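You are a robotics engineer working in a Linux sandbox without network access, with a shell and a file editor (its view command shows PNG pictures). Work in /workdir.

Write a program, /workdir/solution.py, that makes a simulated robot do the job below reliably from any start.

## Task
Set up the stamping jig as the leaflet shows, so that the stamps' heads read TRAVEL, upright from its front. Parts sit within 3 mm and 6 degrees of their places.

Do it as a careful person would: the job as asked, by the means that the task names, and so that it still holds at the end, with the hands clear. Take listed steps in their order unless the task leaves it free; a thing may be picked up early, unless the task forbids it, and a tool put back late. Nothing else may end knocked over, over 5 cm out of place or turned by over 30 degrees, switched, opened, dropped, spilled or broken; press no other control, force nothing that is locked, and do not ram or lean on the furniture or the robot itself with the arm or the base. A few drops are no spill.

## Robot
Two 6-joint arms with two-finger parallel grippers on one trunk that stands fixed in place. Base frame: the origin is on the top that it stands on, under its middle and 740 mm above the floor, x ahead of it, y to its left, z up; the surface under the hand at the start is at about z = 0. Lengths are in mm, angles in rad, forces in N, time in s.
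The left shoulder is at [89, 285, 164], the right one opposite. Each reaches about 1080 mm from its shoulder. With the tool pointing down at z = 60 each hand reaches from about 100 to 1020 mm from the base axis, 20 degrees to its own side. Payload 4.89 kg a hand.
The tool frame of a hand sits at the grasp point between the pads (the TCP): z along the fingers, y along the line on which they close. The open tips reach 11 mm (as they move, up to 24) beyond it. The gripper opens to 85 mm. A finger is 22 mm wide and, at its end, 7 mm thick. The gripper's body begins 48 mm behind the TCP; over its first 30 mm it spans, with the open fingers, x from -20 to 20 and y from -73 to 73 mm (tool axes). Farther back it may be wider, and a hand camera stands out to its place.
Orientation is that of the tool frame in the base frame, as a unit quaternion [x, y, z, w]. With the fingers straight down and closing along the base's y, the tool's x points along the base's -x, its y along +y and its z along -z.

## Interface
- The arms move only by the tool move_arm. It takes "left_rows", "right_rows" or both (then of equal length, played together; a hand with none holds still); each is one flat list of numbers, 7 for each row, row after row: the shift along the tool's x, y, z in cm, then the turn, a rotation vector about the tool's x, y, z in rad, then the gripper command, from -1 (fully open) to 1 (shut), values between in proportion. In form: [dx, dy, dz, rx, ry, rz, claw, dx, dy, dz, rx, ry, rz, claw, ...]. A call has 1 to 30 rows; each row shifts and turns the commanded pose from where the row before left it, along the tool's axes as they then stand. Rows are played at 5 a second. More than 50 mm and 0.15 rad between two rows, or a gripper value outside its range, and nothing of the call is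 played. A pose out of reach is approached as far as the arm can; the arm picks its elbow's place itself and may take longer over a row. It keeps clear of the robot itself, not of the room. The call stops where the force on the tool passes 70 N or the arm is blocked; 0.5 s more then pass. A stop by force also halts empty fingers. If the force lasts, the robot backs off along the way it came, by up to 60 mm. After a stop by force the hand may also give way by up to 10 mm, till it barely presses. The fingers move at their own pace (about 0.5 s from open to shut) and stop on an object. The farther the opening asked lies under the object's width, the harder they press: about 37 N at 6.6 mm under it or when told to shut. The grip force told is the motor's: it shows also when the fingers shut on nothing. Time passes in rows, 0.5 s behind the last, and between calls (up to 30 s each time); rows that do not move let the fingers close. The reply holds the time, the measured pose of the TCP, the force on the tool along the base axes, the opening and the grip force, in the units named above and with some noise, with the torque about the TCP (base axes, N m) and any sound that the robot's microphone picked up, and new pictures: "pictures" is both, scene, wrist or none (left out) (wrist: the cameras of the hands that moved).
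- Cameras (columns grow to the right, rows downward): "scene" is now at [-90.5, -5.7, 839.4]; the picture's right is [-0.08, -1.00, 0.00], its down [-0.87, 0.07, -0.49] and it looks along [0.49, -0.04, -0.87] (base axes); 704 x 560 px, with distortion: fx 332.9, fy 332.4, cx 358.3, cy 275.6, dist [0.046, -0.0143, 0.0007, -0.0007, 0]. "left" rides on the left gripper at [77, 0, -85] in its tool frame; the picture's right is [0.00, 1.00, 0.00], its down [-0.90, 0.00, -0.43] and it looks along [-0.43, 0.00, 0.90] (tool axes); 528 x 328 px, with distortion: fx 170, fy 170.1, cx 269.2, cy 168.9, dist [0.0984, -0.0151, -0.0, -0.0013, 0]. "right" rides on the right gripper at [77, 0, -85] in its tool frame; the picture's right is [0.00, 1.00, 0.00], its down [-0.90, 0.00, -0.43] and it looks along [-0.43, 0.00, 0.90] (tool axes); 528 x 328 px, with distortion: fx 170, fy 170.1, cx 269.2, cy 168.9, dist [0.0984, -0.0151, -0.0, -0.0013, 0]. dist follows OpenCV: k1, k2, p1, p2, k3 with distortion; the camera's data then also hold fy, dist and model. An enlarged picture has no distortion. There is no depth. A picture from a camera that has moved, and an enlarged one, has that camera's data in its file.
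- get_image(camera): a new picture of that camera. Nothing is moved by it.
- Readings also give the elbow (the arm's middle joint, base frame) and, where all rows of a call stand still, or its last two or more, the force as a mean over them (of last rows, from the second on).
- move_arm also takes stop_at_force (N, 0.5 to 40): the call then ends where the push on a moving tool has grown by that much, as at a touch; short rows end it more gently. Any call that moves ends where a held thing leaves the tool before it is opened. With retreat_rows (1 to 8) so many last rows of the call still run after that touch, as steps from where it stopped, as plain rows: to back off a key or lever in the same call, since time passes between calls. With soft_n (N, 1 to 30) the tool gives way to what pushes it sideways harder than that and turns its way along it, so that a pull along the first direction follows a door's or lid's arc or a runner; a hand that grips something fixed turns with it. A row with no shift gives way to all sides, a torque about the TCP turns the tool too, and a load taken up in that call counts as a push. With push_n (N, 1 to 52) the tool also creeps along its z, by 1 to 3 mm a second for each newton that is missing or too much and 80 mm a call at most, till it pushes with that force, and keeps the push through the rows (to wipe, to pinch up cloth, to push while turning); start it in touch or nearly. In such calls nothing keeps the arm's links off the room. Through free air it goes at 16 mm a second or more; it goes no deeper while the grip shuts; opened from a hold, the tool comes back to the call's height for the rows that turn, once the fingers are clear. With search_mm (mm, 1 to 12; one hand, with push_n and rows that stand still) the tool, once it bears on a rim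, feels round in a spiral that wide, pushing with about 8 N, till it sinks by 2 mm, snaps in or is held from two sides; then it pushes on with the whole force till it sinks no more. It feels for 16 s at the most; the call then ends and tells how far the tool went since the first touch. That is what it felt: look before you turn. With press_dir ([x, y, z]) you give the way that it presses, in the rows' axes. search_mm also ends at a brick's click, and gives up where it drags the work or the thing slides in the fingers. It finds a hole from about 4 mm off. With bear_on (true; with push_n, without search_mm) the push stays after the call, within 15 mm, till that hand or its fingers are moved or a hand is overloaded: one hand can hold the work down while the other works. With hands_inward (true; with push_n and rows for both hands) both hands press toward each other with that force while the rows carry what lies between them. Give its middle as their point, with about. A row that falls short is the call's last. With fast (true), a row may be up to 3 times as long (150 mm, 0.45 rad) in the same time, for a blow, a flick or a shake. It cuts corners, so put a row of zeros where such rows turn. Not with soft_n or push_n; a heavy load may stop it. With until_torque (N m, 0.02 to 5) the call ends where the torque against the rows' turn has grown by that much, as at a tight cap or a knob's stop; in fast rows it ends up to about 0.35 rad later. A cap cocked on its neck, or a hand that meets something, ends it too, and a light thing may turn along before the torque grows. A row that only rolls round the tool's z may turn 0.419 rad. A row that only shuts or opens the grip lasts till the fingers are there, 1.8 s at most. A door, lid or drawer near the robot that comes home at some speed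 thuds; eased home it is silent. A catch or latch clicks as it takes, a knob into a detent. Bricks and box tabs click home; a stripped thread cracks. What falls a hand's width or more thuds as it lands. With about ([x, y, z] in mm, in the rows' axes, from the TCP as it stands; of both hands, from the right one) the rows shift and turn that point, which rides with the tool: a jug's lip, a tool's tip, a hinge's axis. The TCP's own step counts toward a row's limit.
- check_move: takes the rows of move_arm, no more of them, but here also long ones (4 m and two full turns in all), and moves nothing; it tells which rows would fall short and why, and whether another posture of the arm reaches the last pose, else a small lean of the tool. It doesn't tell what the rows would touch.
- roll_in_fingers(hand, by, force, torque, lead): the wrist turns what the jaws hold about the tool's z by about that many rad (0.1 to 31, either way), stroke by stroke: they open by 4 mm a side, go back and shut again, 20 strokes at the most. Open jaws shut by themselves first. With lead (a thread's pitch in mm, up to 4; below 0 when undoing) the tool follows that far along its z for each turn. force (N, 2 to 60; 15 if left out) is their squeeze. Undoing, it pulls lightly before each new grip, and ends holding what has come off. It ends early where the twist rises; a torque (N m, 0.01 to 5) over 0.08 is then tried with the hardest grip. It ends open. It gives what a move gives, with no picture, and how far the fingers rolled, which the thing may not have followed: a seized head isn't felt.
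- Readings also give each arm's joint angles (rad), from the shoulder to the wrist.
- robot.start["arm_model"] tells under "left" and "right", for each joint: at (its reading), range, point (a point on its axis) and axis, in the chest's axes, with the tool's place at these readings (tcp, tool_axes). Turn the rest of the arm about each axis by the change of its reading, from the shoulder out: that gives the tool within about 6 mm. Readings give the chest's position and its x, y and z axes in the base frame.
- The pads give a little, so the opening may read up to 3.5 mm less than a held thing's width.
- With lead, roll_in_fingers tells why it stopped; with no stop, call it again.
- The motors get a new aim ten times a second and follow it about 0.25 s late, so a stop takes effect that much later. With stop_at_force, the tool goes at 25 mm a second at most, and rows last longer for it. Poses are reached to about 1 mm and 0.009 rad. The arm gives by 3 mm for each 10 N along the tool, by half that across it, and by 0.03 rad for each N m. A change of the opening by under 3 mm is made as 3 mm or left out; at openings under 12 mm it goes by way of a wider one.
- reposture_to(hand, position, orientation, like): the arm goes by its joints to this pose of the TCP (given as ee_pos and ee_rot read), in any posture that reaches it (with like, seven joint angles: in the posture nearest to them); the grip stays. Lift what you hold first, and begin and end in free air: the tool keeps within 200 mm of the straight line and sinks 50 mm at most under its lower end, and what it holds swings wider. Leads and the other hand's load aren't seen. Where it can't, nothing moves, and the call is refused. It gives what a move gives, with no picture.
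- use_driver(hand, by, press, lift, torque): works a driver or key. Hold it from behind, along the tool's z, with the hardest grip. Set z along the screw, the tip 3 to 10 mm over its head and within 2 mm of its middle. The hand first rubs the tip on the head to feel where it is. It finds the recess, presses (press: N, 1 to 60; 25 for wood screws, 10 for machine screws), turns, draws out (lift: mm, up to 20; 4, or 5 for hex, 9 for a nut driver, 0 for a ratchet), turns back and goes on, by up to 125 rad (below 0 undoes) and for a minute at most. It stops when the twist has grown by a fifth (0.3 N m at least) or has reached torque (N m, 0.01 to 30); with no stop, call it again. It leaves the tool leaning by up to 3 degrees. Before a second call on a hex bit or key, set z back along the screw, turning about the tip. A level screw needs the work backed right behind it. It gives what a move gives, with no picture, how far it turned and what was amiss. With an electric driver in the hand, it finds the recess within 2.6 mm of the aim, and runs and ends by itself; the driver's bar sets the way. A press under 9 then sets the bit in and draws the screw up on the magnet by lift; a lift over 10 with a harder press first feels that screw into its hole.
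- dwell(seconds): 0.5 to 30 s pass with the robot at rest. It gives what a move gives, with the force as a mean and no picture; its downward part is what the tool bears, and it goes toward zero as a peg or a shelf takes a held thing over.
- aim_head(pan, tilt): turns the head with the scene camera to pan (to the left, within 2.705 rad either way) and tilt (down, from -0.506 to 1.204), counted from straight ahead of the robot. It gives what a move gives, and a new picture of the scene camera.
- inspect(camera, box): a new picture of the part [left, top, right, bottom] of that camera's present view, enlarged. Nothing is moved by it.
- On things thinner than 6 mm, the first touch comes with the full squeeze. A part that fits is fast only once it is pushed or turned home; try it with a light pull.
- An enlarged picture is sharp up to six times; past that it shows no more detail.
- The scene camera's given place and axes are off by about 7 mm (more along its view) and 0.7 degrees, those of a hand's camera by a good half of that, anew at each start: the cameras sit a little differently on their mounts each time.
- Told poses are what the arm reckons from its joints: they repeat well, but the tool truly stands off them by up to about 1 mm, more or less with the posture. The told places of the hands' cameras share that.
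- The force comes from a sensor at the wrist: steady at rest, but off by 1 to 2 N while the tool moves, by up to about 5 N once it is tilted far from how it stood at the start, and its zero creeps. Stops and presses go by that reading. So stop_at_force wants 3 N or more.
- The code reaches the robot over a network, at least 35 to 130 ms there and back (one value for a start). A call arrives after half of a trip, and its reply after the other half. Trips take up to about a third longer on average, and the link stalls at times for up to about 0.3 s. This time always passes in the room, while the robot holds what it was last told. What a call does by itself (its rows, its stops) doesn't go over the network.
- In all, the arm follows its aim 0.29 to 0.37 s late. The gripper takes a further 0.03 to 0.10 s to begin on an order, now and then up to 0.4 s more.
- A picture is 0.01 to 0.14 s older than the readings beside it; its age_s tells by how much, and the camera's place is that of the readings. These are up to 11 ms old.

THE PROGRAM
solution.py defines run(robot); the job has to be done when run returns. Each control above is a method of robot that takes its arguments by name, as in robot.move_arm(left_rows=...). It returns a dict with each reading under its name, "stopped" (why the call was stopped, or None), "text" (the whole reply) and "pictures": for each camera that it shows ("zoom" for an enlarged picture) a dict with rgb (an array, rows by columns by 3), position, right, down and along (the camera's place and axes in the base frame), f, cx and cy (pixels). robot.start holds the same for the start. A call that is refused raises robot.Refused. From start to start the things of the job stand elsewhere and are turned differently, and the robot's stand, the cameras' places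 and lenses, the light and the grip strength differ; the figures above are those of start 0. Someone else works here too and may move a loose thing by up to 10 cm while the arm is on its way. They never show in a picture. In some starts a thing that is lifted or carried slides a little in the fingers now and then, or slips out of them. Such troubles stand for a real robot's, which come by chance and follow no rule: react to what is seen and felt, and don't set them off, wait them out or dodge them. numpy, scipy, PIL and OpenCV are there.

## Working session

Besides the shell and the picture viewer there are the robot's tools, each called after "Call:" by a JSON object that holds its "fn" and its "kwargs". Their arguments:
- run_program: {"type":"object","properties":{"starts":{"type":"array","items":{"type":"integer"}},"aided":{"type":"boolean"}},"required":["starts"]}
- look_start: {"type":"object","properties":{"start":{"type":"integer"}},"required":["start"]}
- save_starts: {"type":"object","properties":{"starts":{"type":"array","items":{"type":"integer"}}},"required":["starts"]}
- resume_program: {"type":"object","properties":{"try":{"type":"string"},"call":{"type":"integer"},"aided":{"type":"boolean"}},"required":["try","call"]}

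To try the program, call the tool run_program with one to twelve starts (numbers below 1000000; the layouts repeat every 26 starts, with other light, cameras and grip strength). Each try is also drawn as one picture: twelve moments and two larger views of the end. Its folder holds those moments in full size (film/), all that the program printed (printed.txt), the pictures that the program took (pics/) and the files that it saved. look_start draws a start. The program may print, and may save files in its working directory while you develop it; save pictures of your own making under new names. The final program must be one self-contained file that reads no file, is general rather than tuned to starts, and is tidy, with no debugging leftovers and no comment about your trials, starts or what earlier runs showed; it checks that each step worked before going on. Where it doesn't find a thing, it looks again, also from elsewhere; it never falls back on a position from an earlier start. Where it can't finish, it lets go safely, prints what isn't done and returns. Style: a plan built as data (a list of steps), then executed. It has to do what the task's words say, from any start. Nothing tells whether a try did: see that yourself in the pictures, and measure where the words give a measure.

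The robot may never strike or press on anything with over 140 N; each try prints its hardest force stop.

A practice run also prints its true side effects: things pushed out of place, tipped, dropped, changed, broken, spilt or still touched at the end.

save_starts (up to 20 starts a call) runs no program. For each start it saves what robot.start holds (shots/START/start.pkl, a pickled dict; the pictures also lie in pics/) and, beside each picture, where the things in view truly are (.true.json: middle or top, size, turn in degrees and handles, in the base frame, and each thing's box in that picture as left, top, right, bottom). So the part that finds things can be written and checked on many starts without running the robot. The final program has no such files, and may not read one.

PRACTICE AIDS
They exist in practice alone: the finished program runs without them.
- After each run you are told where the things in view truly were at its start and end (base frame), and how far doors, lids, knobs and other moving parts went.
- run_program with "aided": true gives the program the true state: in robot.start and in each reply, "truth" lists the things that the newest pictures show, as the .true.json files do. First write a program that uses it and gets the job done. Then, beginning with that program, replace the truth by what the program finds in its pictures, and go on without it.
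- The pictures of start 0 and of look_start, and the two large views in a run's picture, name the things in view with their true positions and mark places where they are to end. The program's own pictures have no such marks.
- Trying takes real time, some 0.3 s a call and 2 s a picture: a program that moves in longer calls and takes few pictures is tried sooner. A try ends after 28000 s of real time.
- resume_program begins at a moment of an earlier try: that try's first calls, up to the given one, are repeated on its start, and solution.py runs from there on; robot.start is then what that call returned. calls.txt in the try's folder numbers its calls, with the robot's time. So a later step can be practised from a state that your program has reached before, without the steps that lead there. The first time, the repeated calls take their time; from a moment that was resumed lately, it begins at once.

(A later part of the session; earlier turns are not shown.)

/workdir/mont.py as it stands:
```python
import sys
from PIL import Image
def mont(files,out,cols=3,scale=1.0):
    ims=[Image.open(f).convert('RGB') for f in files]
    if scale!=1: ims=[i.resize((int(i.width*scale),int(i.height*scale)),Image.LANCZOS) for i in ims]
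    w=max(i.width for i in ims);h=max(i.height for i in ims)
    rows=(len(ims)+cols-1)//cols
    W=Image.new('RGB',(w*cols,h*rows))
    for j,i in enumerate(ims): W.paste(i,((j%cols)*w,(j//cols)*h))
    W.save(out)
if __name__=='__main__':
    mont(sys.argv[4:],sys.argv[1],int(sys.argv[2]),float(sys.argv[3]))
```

```bash
cd /workdir/runs/007*; grep -v '^zoom' printed.txt | cut -c1-170 | head -24; python3 ../../mont.py /tmp/a.png 3 1 j1_*.png j6_*.png t0_*.png g0_*.png pics/0*left.png  $(ls pics/*scene.png | tail -1)
```

```text
left go [521.1 474.3 346.3] err [ 0.3 -0.4  0. ] [ 0.    -0.002  0.   ] t 1.1 q [-0.41, -0.112, 0.0, 1.679, 1.567, 1.571, -0.408]
right go [453.8 -27.7 349.2] err [0.1 0.3 0.4] [-0.002 -0.002  0.   ] t 2.2 q [0.539, 0.112, 0.0, 1.447, 1.56, 1.571, 0.541]
right go [ 350 -200  300] err [-0.2 -0.9 -0.2] [-0.004 -0.002 -0.   ] t 4.1 q [0.267, -0.374, 0.0, 1.99, 1.62, 1.567, 0.267]
STOP stopped in row 4 (left hand): the arm was blocked; the commanded pose is now the measured one
left go [430 550 450] err [ 32.8 -32.  -47.2] [0.012 0.012 0.004] t 5.5 q [-0.569, -0.213, 0.0, 1.611, 1.382, 1.567, -0.572]
STOP stopped in row 2 (left hand): the arm was blocked (hand on something outside); the commanded pose is now the measured one
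left go [280.  801.1 560. ] err [ 178.8  -279.65 -169.5 ] [0.0048 0.0293 1.0371] t 7.2 q [-0.583, -0.218, 0.0, 1.644, 1.396, 1.567, -0.571]
STOP stopped in row 3 (left hand): the arm was blocked; the commanded pose is now the measured one
left go [ 60. 860. 560.] err [ 366.2 -311.4 -157.2] [-0.0015  0.0355  1.4346] t 8.4 q [-0.693, -0.271, 0.0, 1.651, 1.349, 1.566, -0.557]
STOP stopped in row 2 (left hand): the arm was blocked (hand on something outside); the commanded pose is now the measured one
left go [-160.   801.1  560. ] err [ 583.3  -251.35 -157.2 ] [-0.0136  0.0378  1.948 ] t 9.3 q [-0.7, -0.274, 0.0, 1.653, 1.344, 1.567, -0.553]
STOP stopped in row 3 (left hand): the arm was blocked (hand on something outside); the commanded pose is now the measured one
left go [-321.1  640.   560. ] err [ 718.65  -88.9  -168.7 ] [-0.031   0.0536  2.401 ] t 11.2 q [-0.754, -0.332, 0.0, 1.717, 1.34, 1.566, -0.538]
left go [-378.3  458.3  560. ] err [ 513.93   62.65 -111.4 ] [-0.0289  0.0316  1.8764] t 13.9 q [-2.505, -0.99, 0.0, 1.71, 0.703, 1.604, -1.326]
S [230, 250, 80] xxxxxxxxxxxxxxxx|x|xxxxxxxxxxxxxxxx {' the other arm'}
S [230, 310, 80] xxxxxxxxxxxxxxxx|x|xxxxxxxxxxxxxxxx {' the other arm'}
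S [230, 360, 80] xxxxxxxxxxxxxxxx|x|xxxxxxxxxxxxxxxx {' the other arm'}
S [230, 407, 80] xxxxxxxxxxxxxxxx|x|xxxxxxxxxxxxxxxx {' the other arm'}
S [230, 407, 180] xxxxxxxxxxxxxxxx|x|xxxxxxxxxxxxxxxx {' the other arm'}
S [230, 407, 250] xxxxxxxxxxxxxxxx|x|xxxxxxxxxxxxxxxx {' the other arm'}
S [180, 400, 80] xxxxxxxxxxxxxxxx|x|xxxxxxxxxxxxxxxx {' the other arm'}
S [290, 407, 180] xxxxxxxxxxxxxxxx|x|xxxxxxxxxxxxxxxx {' the other arm'}
S [340, 407, 180] xxxxxxxxxxxxxxxx|x|xxxxxxxxxxxxxxxx {' the other arm'}
S [390, 407, 180] xxxxxxxxxxxxxxxx|x|xxxxxxxxxxxxxxxx {' the other arm'}
```

View /tmp/a.png

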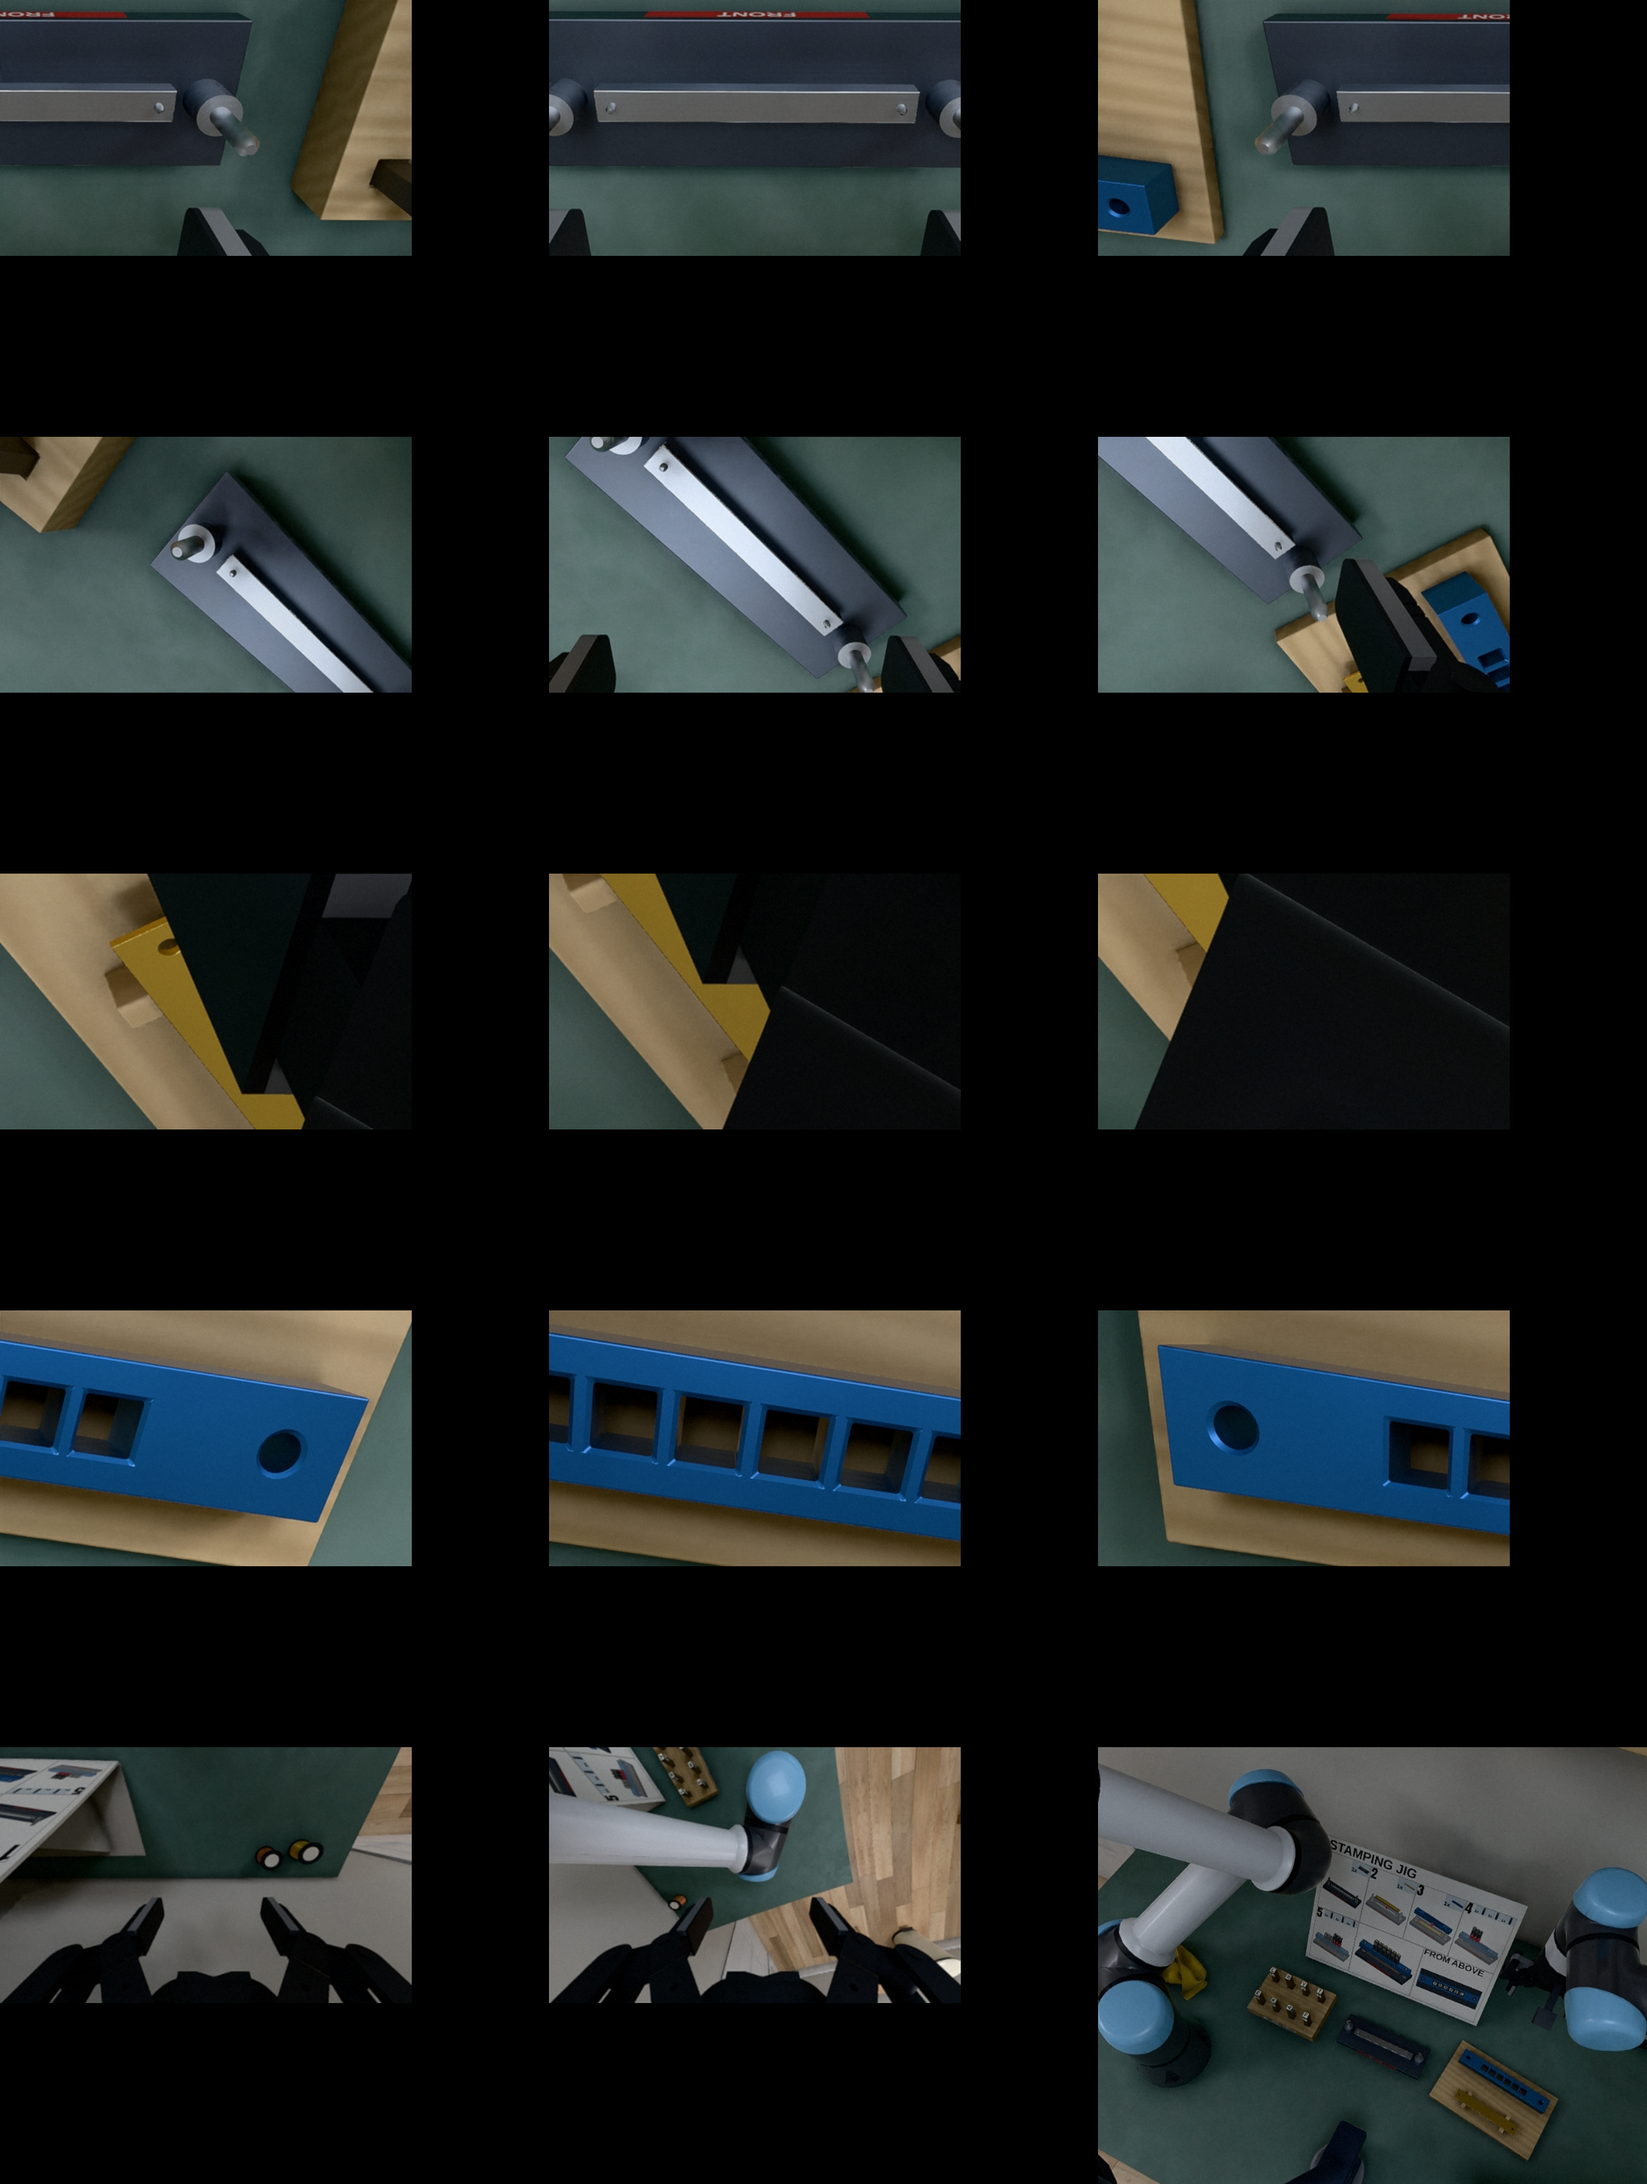

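```bash
cd /workdir
cat > dev/v0.py <<'EOF'
import pickle,numpy as np,cv2,math
from scipy.spatial.transform import Rotation as Rot
def rect(c,t,z,x0,x1,y0,y1,res=0.1,delta=None):
    a=math.radians(t['yaw']);R=np.array([[math.cos(a),-math.sin(a),0],[math.sin(a),math.cos(a),0],[0,0,1]])
    X,Y=np.meshgrid(np.arange(x0,x1,res),np.arange(y1,y0,-res))
    P=np.stack([X,Y,0*X],-1)@R.T+[*t['centre'][:2],z]-c['position']
    u=P@c['right']/(P@c['along'])*c['f']+c['cx'];v=P@c['down']/(P@c['along'])*c['f']+c['cy']
    return cv2.remap(c['rgb'],u.astype('f4'),v.astype('f4'),cv2.INTER_CUBIC)
def grid(im,x0,x1,y0,y1,res,step=5):
    im=im.copy()
    for x in range(int(x0)+1,int(x1)):
        u=int((x-x0)/res);cv2.line(im,(u,0),(u,14 if x%step==0 else 6),(255,255,0),1)
        if x%10==0: cv2.putText(im,str(x),(u-8,26),0,0.4,(255,255,0),1)
    for y in range(int(y0)+1,int(y1)):
        v=int((y1-y)/res);cv2.line(im,(0,v),(14 if y%step==0 else 6,v),(255,255,0),1)
        if y%10==0: cv2.putText(im,str(y),(16,v+4),0,0.4,(255,255,0),1)
    return im
if __name__=='__main__':
    D=pickle.load(open('runs/007_start2/data.pkl','rb'))
    g={(d[0],d[2]):d for d in D}
    out=[]
    for key,z,y in [(('j1',1),20,12),(('t1',1),21,14),(('t1',0),21,14),(('g0',1),30,18),(('g0',2),30,18)]:
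        d=g[key];out.append(grid(rect(d[3],d[4],z,-100,100,-y,y),-100,100,-y,y,0.1))
    cv2.imwrite('/tmp/a.png',np.vstack(out)[...,::-1])
EOF
python3 dev/v0.py
```

```text
(no output)
```

View /tmp/a.png

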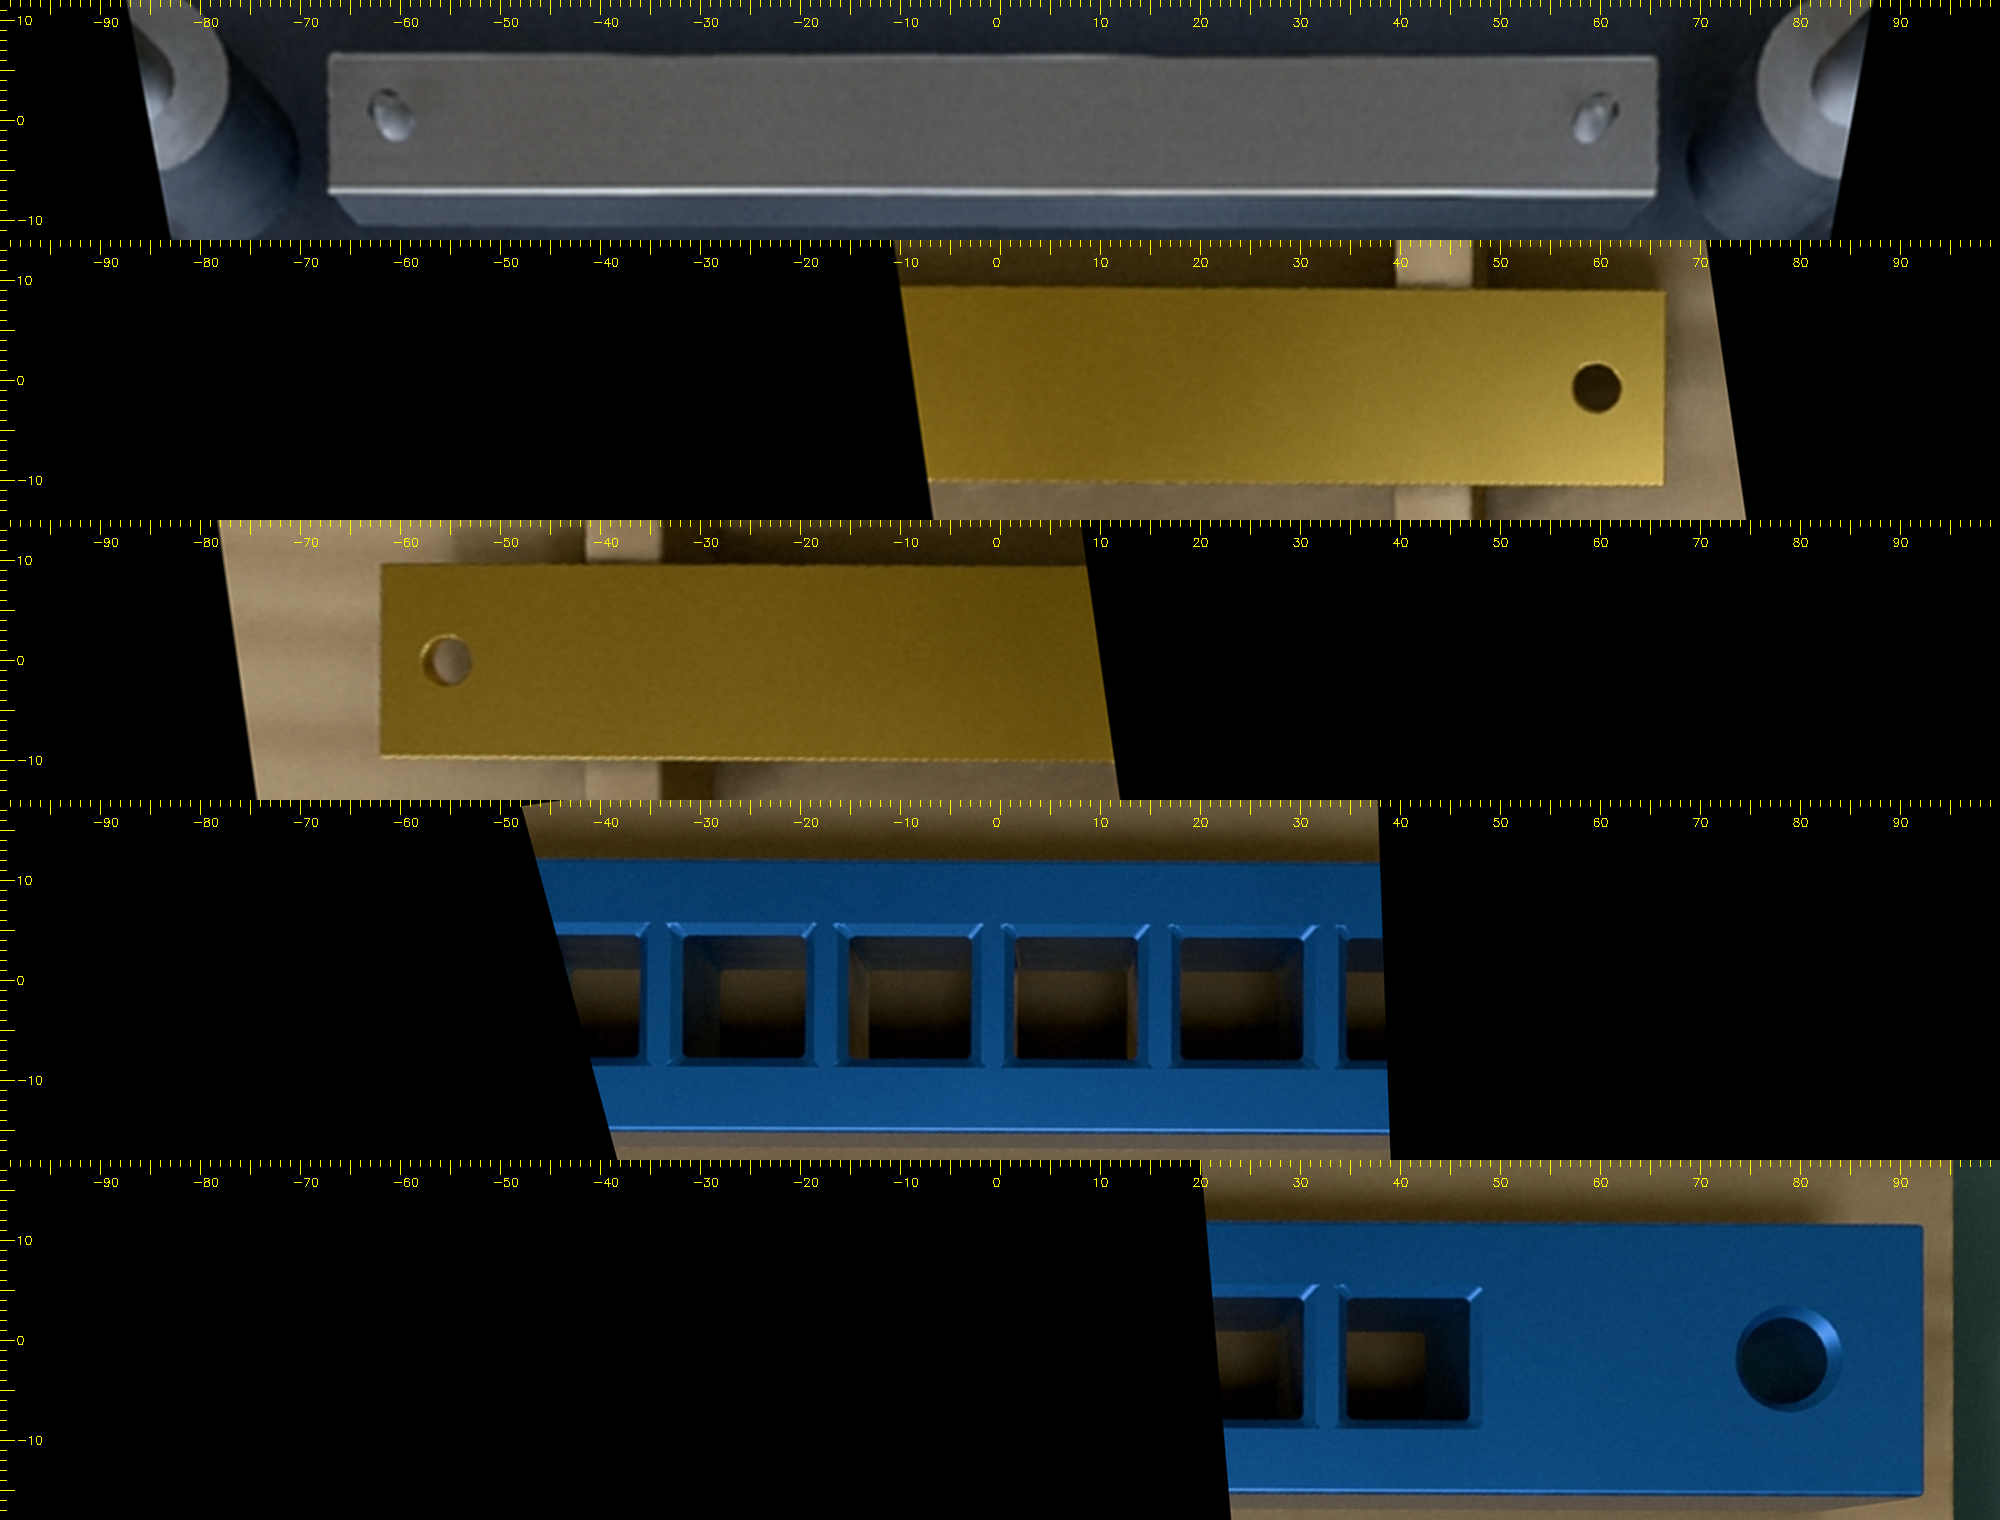

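```bash
cd /workdir; cat > dev/p1_geometry.py <<'EOF'
"""Sets up the stamping jig: tag on the anvil, guide on the posts, stamps reading TRAVEL.

Every part is found with a hand camera and measured by fitting the edges of its known
shape. Lengths are in mm, angles in rad, poses are 4 x 4 matrices in the base frame.
"""
import math
from dataclasses import dataclass, field

import cv2
import numpy as np
from scipy.spatial.transform import Rotation


# ---------------------------------------------------------------- poses

def pose(position=(0, 0, 0), turn=(0, 0, 0)):
    """The pose with this position and this rotation vector."""
    m = np.eye(4)
    m[:3, :3] = Rotation.from_rotvec(np.array(turn, float)).as_matrix()
    m[:3, 3] = position
    return m


def flat(x, y, z, yaw=0.0):
    return pose((x, y, z), (0, 0, yaw))


def shifted(m, x=0.0, y=0.0, z=0.0):
    """The pose m, moved along the base axes."""
    return pose((x, y, z)) @ m


def inverse(m):
    return np.linalg.inv(m)


def carry(m, points):
    return np.asarray(points, float) @ m[:3, :3].T + m[:3, 3]


def difference(a, b):
    """Shift and rotation vector that lead from a to b, in the axes of a."""
    d = inverse(a) @ b
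    return np.r_[d[:3, 3], Rotation.from_matrix(d[:3, :3]).as_rotvec()]


def heading(m):
    return math.atan2(m[1, 0], m[0, 0])


def lean(m):
    """The angle between the pose's z axis and the vertical."""
    return math.acos(np.clip(m[2, 2], -1, 1))


def wrap(angle):
    return (angle + math.pi) % (2 * math.pi) - math.pi


def unit(v):
    return v / np.maximum(np.linalg.norm(v, axis=-1, keepdims=True), 1e-9)


HALF_TURN = flat(0, 0, 0, math.pi)


# ---------------------------------------------------------------- shapes

class Shape:
    """Points on a thing's edges with their directions, and the boxes that can hide them."""

    def __init__(self):
        self.points = np.zeros((0, 3))
        self.tangents = np.zeros((0, 3))
        self.solids = []

    def add(self, points, tangents):
        self.points = np.vstack([self.points, points])
        self.tangents = np.vstack([self.tangents, np.broadcast_to(tangents, points.shape)])
        return self

    def line(self, a, b, step):
        a, b = np.array(a, float), np.array(b, float)
        count = max(2, round(np.linalg.norm(b - a) / step))
        share = (np.arange(count) + 1) / (count + 1)
        return self.add(a + share[:, None] * (b - a), unit(b - a))

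    def rectangle(self, length, width, z, x=0.0, steps=(4, 2)):
        for side in (-0.5, 0.5):
            self.line((x - length / 2, side * width, z), (x + length / 2, side * width, z), steps[0])
            self.line((x + side * length, -width / 2, z), (x + side * length, width / 2, z), steps[1])
        return self

    def circle(self, diameter, z, x, count=16):
        angles = np.arange(count) * 2 * math.pi / count
        c, s, zero = np.cos(angles), np.sin(angles), np.zeros(count)
        return self.add(np.c_[c, s, zero] * diameter / 2 + (x, 0, z), np.c_[-s, c, zero])

    def solid(self, length, width, bottom, top, x=0.0):
        self.solids.append(np.array([[x - length / 2, -width / 2, bottom], [x + length / 2, width / 2, top]]))
        return self

    def join(self, other, offset):
        self.solids += [solid + offset for solid in other.solids]
        return self.add(other.points + offset, other.tangents)


def hidden(points, eye, solids):
    """Which points lie behind one of the boxes, seen from the eye."""
    ray = eye - points
    ray = np.where(np.abs(ray) < 1e-6, 1e-6, ray)
    result = np.zeros(len(points), bool)
    for low, high in solids:
        a, b = (low + 0.15 - points) / ray, (high - 0.15 - points) / ray
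        enter, leave = np.minimum(a, b).max(1), np.maximum(a, b).min(1)
        result |= (enter < leave) & (leave > 0) & (enter < 1)
    return result


def tip_reach(opening):
    """How far the finger tips stand beyond the TCP at this opening."""
    return float(np.interp(opening, [0, 20, 40, 60, 85], [24.3, 23.9, 22.0, 18.6, 11.0]))


def gripper_solids(opening):
    """Boxes round the fingers and the gripper's body, in the tool frame."""
    inner, tip = opening / 2 - 0.6, tip_reach(opening)
    fingers = [((-13, inner, tip - 40), (13, inner + 10, tip + 2)),
               ((-15, inner + 5, tip - 42), (15, inner + 24, tip - 16)),
               ((-22, min(inner + 1, 12), -60), (22, 78, tip - 38))]
    solids = [np.array([(-40, -45, -140), (22, 45, -46)], float)]
    for box in np.array(fingers, float):
        solids += [box, np.sort(box * (1, -1, 1), axis=0)]
    return solids
EOF
cat > dev/p3_fit.py <<'EOF'


# ---------------------------------------------------------------- pictures

def camera_pose(picture):
    m = np.eye(4)
    m[:3] = np.column_stack([picture[key] for key in ("right", "down", "along", "position")])
    return m


def sample(image, pixels, border=cv2.BORDER_REPLICATE):
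    """The image's values at an array (rows, columns, 2) of pixel places."""
    return cv2.remap(image, pixels.astype(np.float32), None, cv2.INTER_LINEAR, borderMode=border)


class View:
    """An enlarged picture of a hand camera, with the tool as it stood then."""

    def __init__(self, picture, hand):
        self.hand = hand
        self.told = camera_pose(picture)
        self.tool = hand.tool.copy()
        self.solids = gripper_solids(hand.opening)
        self.focal = picture["f"]
        self.centre = np.array([picture["cx"], picture["cy"]])
        self.image = cv2.GaussianBlur(picture["rgb"].astype(np.float32), (0, 0), 0.7)

    @property
    def camera(self):
        return self.told @ self.hand.mount_error

    def project(self, points):
        local = carry(inverse(self.camera), points)
        return local[..., :2] / np.maximum(local[..., 2:], 1.0) * self.focal + self.centre

    def sees(self, points, margin=4):
        """Which points are inside the picture and not behind the gripper."""
        pixels = self.project(points)
        inside = ((pixels > margin) & (pixels < np.array(self.image.shape[1::-1]) - 1 - margin)).all(1)
        to_tool = inverse(self.tool)
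        return inside & ~hidden(carry(to_tool, points), carry(to_tool, self.camera[:3, 3]), self.solids)

    def plane(self, frame, half_x, half_y, step):
        """The xy plane of a frame as a picture (x along the columns, y along the rows), and where it is seen."""
        x, y = np.meshgrid(np.arange(-half_x, half_x + step / 2, step), np.arange(-half_y, half_y + step / 2, step))
        points = carry(frame, np.stack([x, y, np.zeros_like(x)], -1))
        return sample(self.image, self.project(points)), self.sees(points.reshape(-1, 3), 1).reshape(x.shape)


# ---------------------------------------------------------------- fitting a shape to pictures

class Edges:
    """How the picture changes across each edge point of a shape that one view shows."""

    STEP = 0.5

    def __init__(self, view, shape, where, reach, covers=()):
        eye = view.camera[:3, 3]
        world = carry(where, shape.points)
        seen = view.sees(world) & ~hidden(shape.points, carry(inverse(where), eye), shape.solids)
        for frame, solids in covers:
            seen &= ~hidden(carry(inverse(frame), world), carry(inverse(frame), eye), solids)
        self.view, self.points, self.index = view, shape.points[seen], np.flatnonzero(seen)
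        if not seen.any():
            return
        world = world[seen]
        self.pixels = view.project(world)
        along = unit(view.project(world + 0.1 * shape.tangents[seen] @ where[:3, :3].T) - self.pixels)
        self.normals = along[:, ::-1] * (1, -1)
        self.scale = view.focal / carry(inverse(view.camera), world)[:, 2]
        span = math.ceil((reach * self.scale.max() + 4) / self.STEP)
        self.offsets = np.arange(-span, span + 1) * self.STEP
        across = self.pixels[:, None] + self.offsets[:, None] * self.normals[:, None]
        colour = np.mean([sample(view.image, across + k * along[:, None]) for k in (-1.5, 0, 1.5)], axis=0)
        self.slope = np.linalg.norm(np.gradient(colour, self.STEP, axis=1), axis=2)
        contrast = self.slope / (np.linalg.norm(colour, axis=2) + 60)
        self.strength = contrast ** 2 / (contrast ** 2 + 0.04 ** 2)

    def motion(self, where):
        """Pixels that each point goes across its edge for a shift or turn of the thing, and of the camera."""
        to_camera = inverse(self.view.camera) @ where
        local = carry(to_camera, self.points)
        push = np.c_[self.normals, -(self.normals * local[:, :2]).sum(1) / local[:, 2]] * self.scale[:, None]
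        own = push @ to_camera[:3, :3]
        return np.c_[own, np.cross(self.points, own)], -np.c_[push, np.cross(local, push)]

    def nearest(self, reach):
        """The offset in pixels of the likeliest edge near each point, and how clear that edge is."""
        window = np.maximum(reach * self.scale, 1.5)[:, None]
        slope = self.slope
        peak = (slope >= np.roll(slope, 1, 1)) & (slope > np.roll(slope, -1, 1)) & (np.abs(self.offsets) <= window)
        merit = peak * np.sqrt(slope) * self.strength * np.exp(-(self.offsets / window) ** 2)
        rows, best = np.arange(len(slope)), merit[:, 1:-1].argmax(1) + 1
        before, top, after = slope[rows, best - 1], slope[rows, best], slope[rows, best + 1]
        fine = np.clip(0.5 * (before - after) / np.minimum(before - 2 * top + after, -1e-6), -1, 1)
        return self.offsets[best] + fine * self.STEP, peak[rows, best] * self.strength[rows, best]


def edges_in(views, shape, where, reach, covers):
    found = [Edges(view, shape, where, reach, covers) for view in views]
    return [edges for edges in found if len(edges.points)]


def search(views, shape, where, ranges, covers=()):
    """The pose on a grid round the given one at which the shape lies on the most edges.

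    ranges maps an axis (0 to 2 shifts, 3 to 5 turns) to how far it is searched either way.
    """
    radius = np.linalg.norm(shape.points, axis=1).max()
    sizes = {axis: span * (radius if axis > 2 else 1) for axis, span in ranges.items()}
    spacing = max(0.6, (np.prod([2 * size for size in sizes.values()]) / 6000) ** (1 / len(sizes)))
    ticks = [np.linspace(-ranges[a], ranges[a], 2 * math.ceil(sizes[a] / spacing) + 1) if a in ranges else [0.0]
             for a in range(6)]
    grid = np.stack(np.meshgrid(*ticks), -1).reshape(-1, 6)
    merit = np.zeros(len(grid))
    for edges in edges_in(views, shape, where, 0.75 * sum(sizes.values()), covers):
        blur = max(0.35 * spacing * edges.scale.mean() / Edges.STEP, 1.0)
        strength = cv2.GaussianBlur(edges.strength.astype(np.float32), (0, 1), blur)
        columns = np.rint((edges.motion(where)[0] @ grid.T - edges.offsets[0]) / Edges.STEP).astype(int)
        merit += np.take_along_axis(strength, np.clip(columns, 0, len(edges.offsets) - 1), 1).sum(0)
    best = grid[merit.argmax()]
    return where @ pose(best[:3], best[3:])


@dataclass
class Fit:
    pose: np.ndarray
    score: float
    count: int


def refine(views, shape, where, slack, covers=(), mount=False, reaches=(2.0, 1.5, 1.0, 0.8, 0.6, 0.6, 0.6)):
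    """Fits a shape's pose to the edges in the views, and with mount also the camera's place on its hand.

    slack tells how far the pose may be off along and about its own axes. The score is the
    share of the visible edge points that lie on a clear edge.
    """
    hand, first = views[0].hand, where
    stiffness = 1 / np.r_[slack, [5.0] * 3 + [0.008] * 3 if mount else [1e-6] * 6] ** 2
    score, count = 0.0, 0
    for reach in reaches:
        found = edges_in(views, shape, where, reach, covers)
        if not found:
            break
        rates = np.vstack([np.hstack(edges.motion(where)) for edges in found])
        offsets, clear = np.hstack([edges.nearest(reach) for edges in found])
        scale = np.hstack([edges.scale for edges in found])
        tolerance = np.maximum(0.35 * reach * scale, 0.6)
        strayed = np.r_[difference(first, where), difference(np.eye(4), hand.mount_error) * mount]
        step = np.zeros(12)
        for _ in range(4):
            weights = 0.25 * clear / (1 + ((offsets - rates @ step) / tolerance) ** 2)
            step = np.linalg.solve(rates.T * weights @ rates + np.diag(stiffness),
                                   rates.T @ (weights * offsets) - stiffness * strayed)
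        where = where @ pose(step[:3], step[3:6])
        if mount:
            hand.mount_error = hand.mount_error @ pose(step[6:9], step[9:])
        on_edge = np.abs(offsets - rates @ step) < np.maximum(0.4 * scale, 1.0)
        score, count = float(np.mean(on_edge & (clear > 0.3))), len(offsets)
    return Fit(where, score, count)
EOF
cat > dev/dbg.py <<'EOF'
import cv2,numpy as np,math,pickle
class FakeHand:
    def __init__(s): s.mount_error=np.eye(4);s.tool=np.eye(4);s.opening=85
def overlay(S,view,shape,where,covers=(),k=2):
    im=cv2.resize(np.clip(view.image,0,255).astype('u1'),None,fx=k,fy=k,interpolation=cv2.INTER_CUBIC)
    e=S.Edges(view,shape,where,1,covers)
    if len(e.points):
        off,cl=e.nearest(0.6)
        for p,o,c,s in zip(e.pixels,off,cl,e.scale):
            good=abs(o)<max(0.4*s,1) and c>0.3
            cv2.circle(im,(int((p[0]+.5)*k*16-8),int((p[1]+.5)*k*16-8)),20,(0,255,0) if good else (255,0,0),-1,cv2.LINE_AA,4)
    return im
def save(ims,f='/tmp/a.png',cols=2):
    h=max(i.shape[0] for i in ims);w=max(i.shape[1] for i in ims)
    W=np.zeros((h*((len(ims)+cols-1)//cols),w*cols,3),'u1')
    for j,i in enumerate(ims): W[j//cols*h:j//cols*h+i.shape[0],j%cols*w:j%cols*w+i.shape[1]]=i
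    cv2.imwrite(f,W[...,::-1])
EOF
cat dev/p1_geometry.py dev/p3_fit.py > dev/core.py
cat > dev/v1.py <<'EOF'
import core as S
from core import *
from dbg import *
D=pickle.load(open('/workdir/runs/007_start2/data.pkl','rb'))
H=FakeHand()
def mk(d):
    H.tool=np.eye(4);H.tool[:3,:3]=d[6];H.tool[:3,3]=d[5];return View(d[3],H)
V={(d[0],d[2]):mk(d) for d in D if d[2]!='full'}
print(list(V))
def jig(g):
    s=Shape().solid(190,68,0,g['b']).solid(g['al'],14,0,g['a'])
    s.rectangle(190,68,g['b']).rectangle(190,68,0).rectangle(g['al'],g['aw'],g['a'],steps=(3,1.5))
    for x in(-g['px'],g['px']):
        s.solid(g['cd'],g['cd'],0,g['c'],x).solid(8,8,0,62,x).circle(g['cd'],g['c'],x,24)
    return s
g=dict(b=14,a=26,al=130,aw=14,px=82,cd=18,c=36)
views=[v for k,v in V.items() if k[0] in('j1','j2','j3','j5')]
w=flat(260,30,0,-math.pi/2)
sl=[10,10,1e-3,1e-5,1e-5,.1]
H.mount_error=pose((0,0,-4))
f=refine(views,jig(g),w,sl,mount=True,reaches=(5,5,4,4,3,3,2,2,1.5,1,1,.6,.6))
print(f.score,difference(w,f.pose),difference(np.eye(4),H.mount_error))
for it in range(3):
    for k in g:
        best=None
        for dv in np.arange(-3,3.1,0.25) if it<2 else np.arange(-.5,.51,.1):
            g2=dict(g);g2[k]+=dv;m=0
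            for e in edges_in(views,jig(g2),f.pose,1,()):
                c=len(e.offsets)//2;m+=np.sqrt(e.slope[:,c]).sum()
            if best is None or m>best[0]: best=(m,g2)
        g=best[1]
    f=refine(views,jig(g),f.pose,sl,mount=True)
    print({k:round(v,2) for k,v in g.items()},f.score,difference(w,f.pose).round(3),difference(np.eye(4),H.mount_error).round(4))
save([overlay(S,V[k],jig(g),f.pose) for k in [('j1',0),('j2',1),('j3',1),('j5',0)]])
EOF
cd dev; python3 v1.py
```

```text
[('j0', 0), ('j1', 0), ('j1', 1), ('j1', 2), ('j2', 0), ('j2', 1), ('j2', 2), ('j3', 0), ('j3', 1), ('j3', 2), ('j5', 0), ('j5', 1), ('j5', 2), ('j6', 0), ('j6', 1), ('j6', 2), ('t0', 0), ('t0', 1), ('t0', 2), ('t1', 0), ('t1', 1), ('g0', 0), ('g0', 1), ('g0', 2), ('g1', 0), ('g1', 1)]
0.6480496453900709 [ 6.08722175e-01 -8.39303171e-01 -2.44560322e-07  5.09937998e-08
  1.92373450e-08 -1.58978751e-03] [ 6.81208044e-02  6.20303220e+00 -4.52423168e+00  2.03775373e-02
 -1.83539313e-03 -4.56720689e-04]
{'b': np.float64(14.25), 'a': np.float64(25.75), 'al': np.float64(130.75), 'aw': np.float64(13.75), 'px': np.float64(80.5), 'cd': np.float64(18.25), 'c': np.float64(35.25)} 0.7397737162750218 [-0.179 -0.832 -0.     0.     0.    -0.002] [-5.2820e-01  3.8293e+00 -3.2763e+00  8.8000e-03  1.4000e-03  1.1000e-03]
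{'b': np.float64(14.5), 'a': np.float64(25.5), 'al': np.float64(131.25), 'aw': np.float64(13.75), 'px': np.float64(80.75), 'cd': np.float64(18.0), 'c': np.float64(35.0)} 0.7719982661465106 [-0.195 -0.794 -0.     0.     0.    -0.002] [-4.9650e-01  3.0741e+00 -3.6133e+00  5.3000e-03  1.1000e-03  6.0000e-04]
{'b': np.float64(14.7), 'a': np.float64(25.4), 'al': np.float64(131.65), 'aw': np.float64(13.75), 'px': np.float64(80.95), 'cd': np.float64(18.1), 'c': np.float64(34.9)} 0.810928013876843 [-0.189 -0.73  -0.     0.     0.    -0.001] [-4.4830e-01  2.3172e+00 -3.9314e+00  2.0000e-03  7.0000e-04 -1.0000e-04]
```

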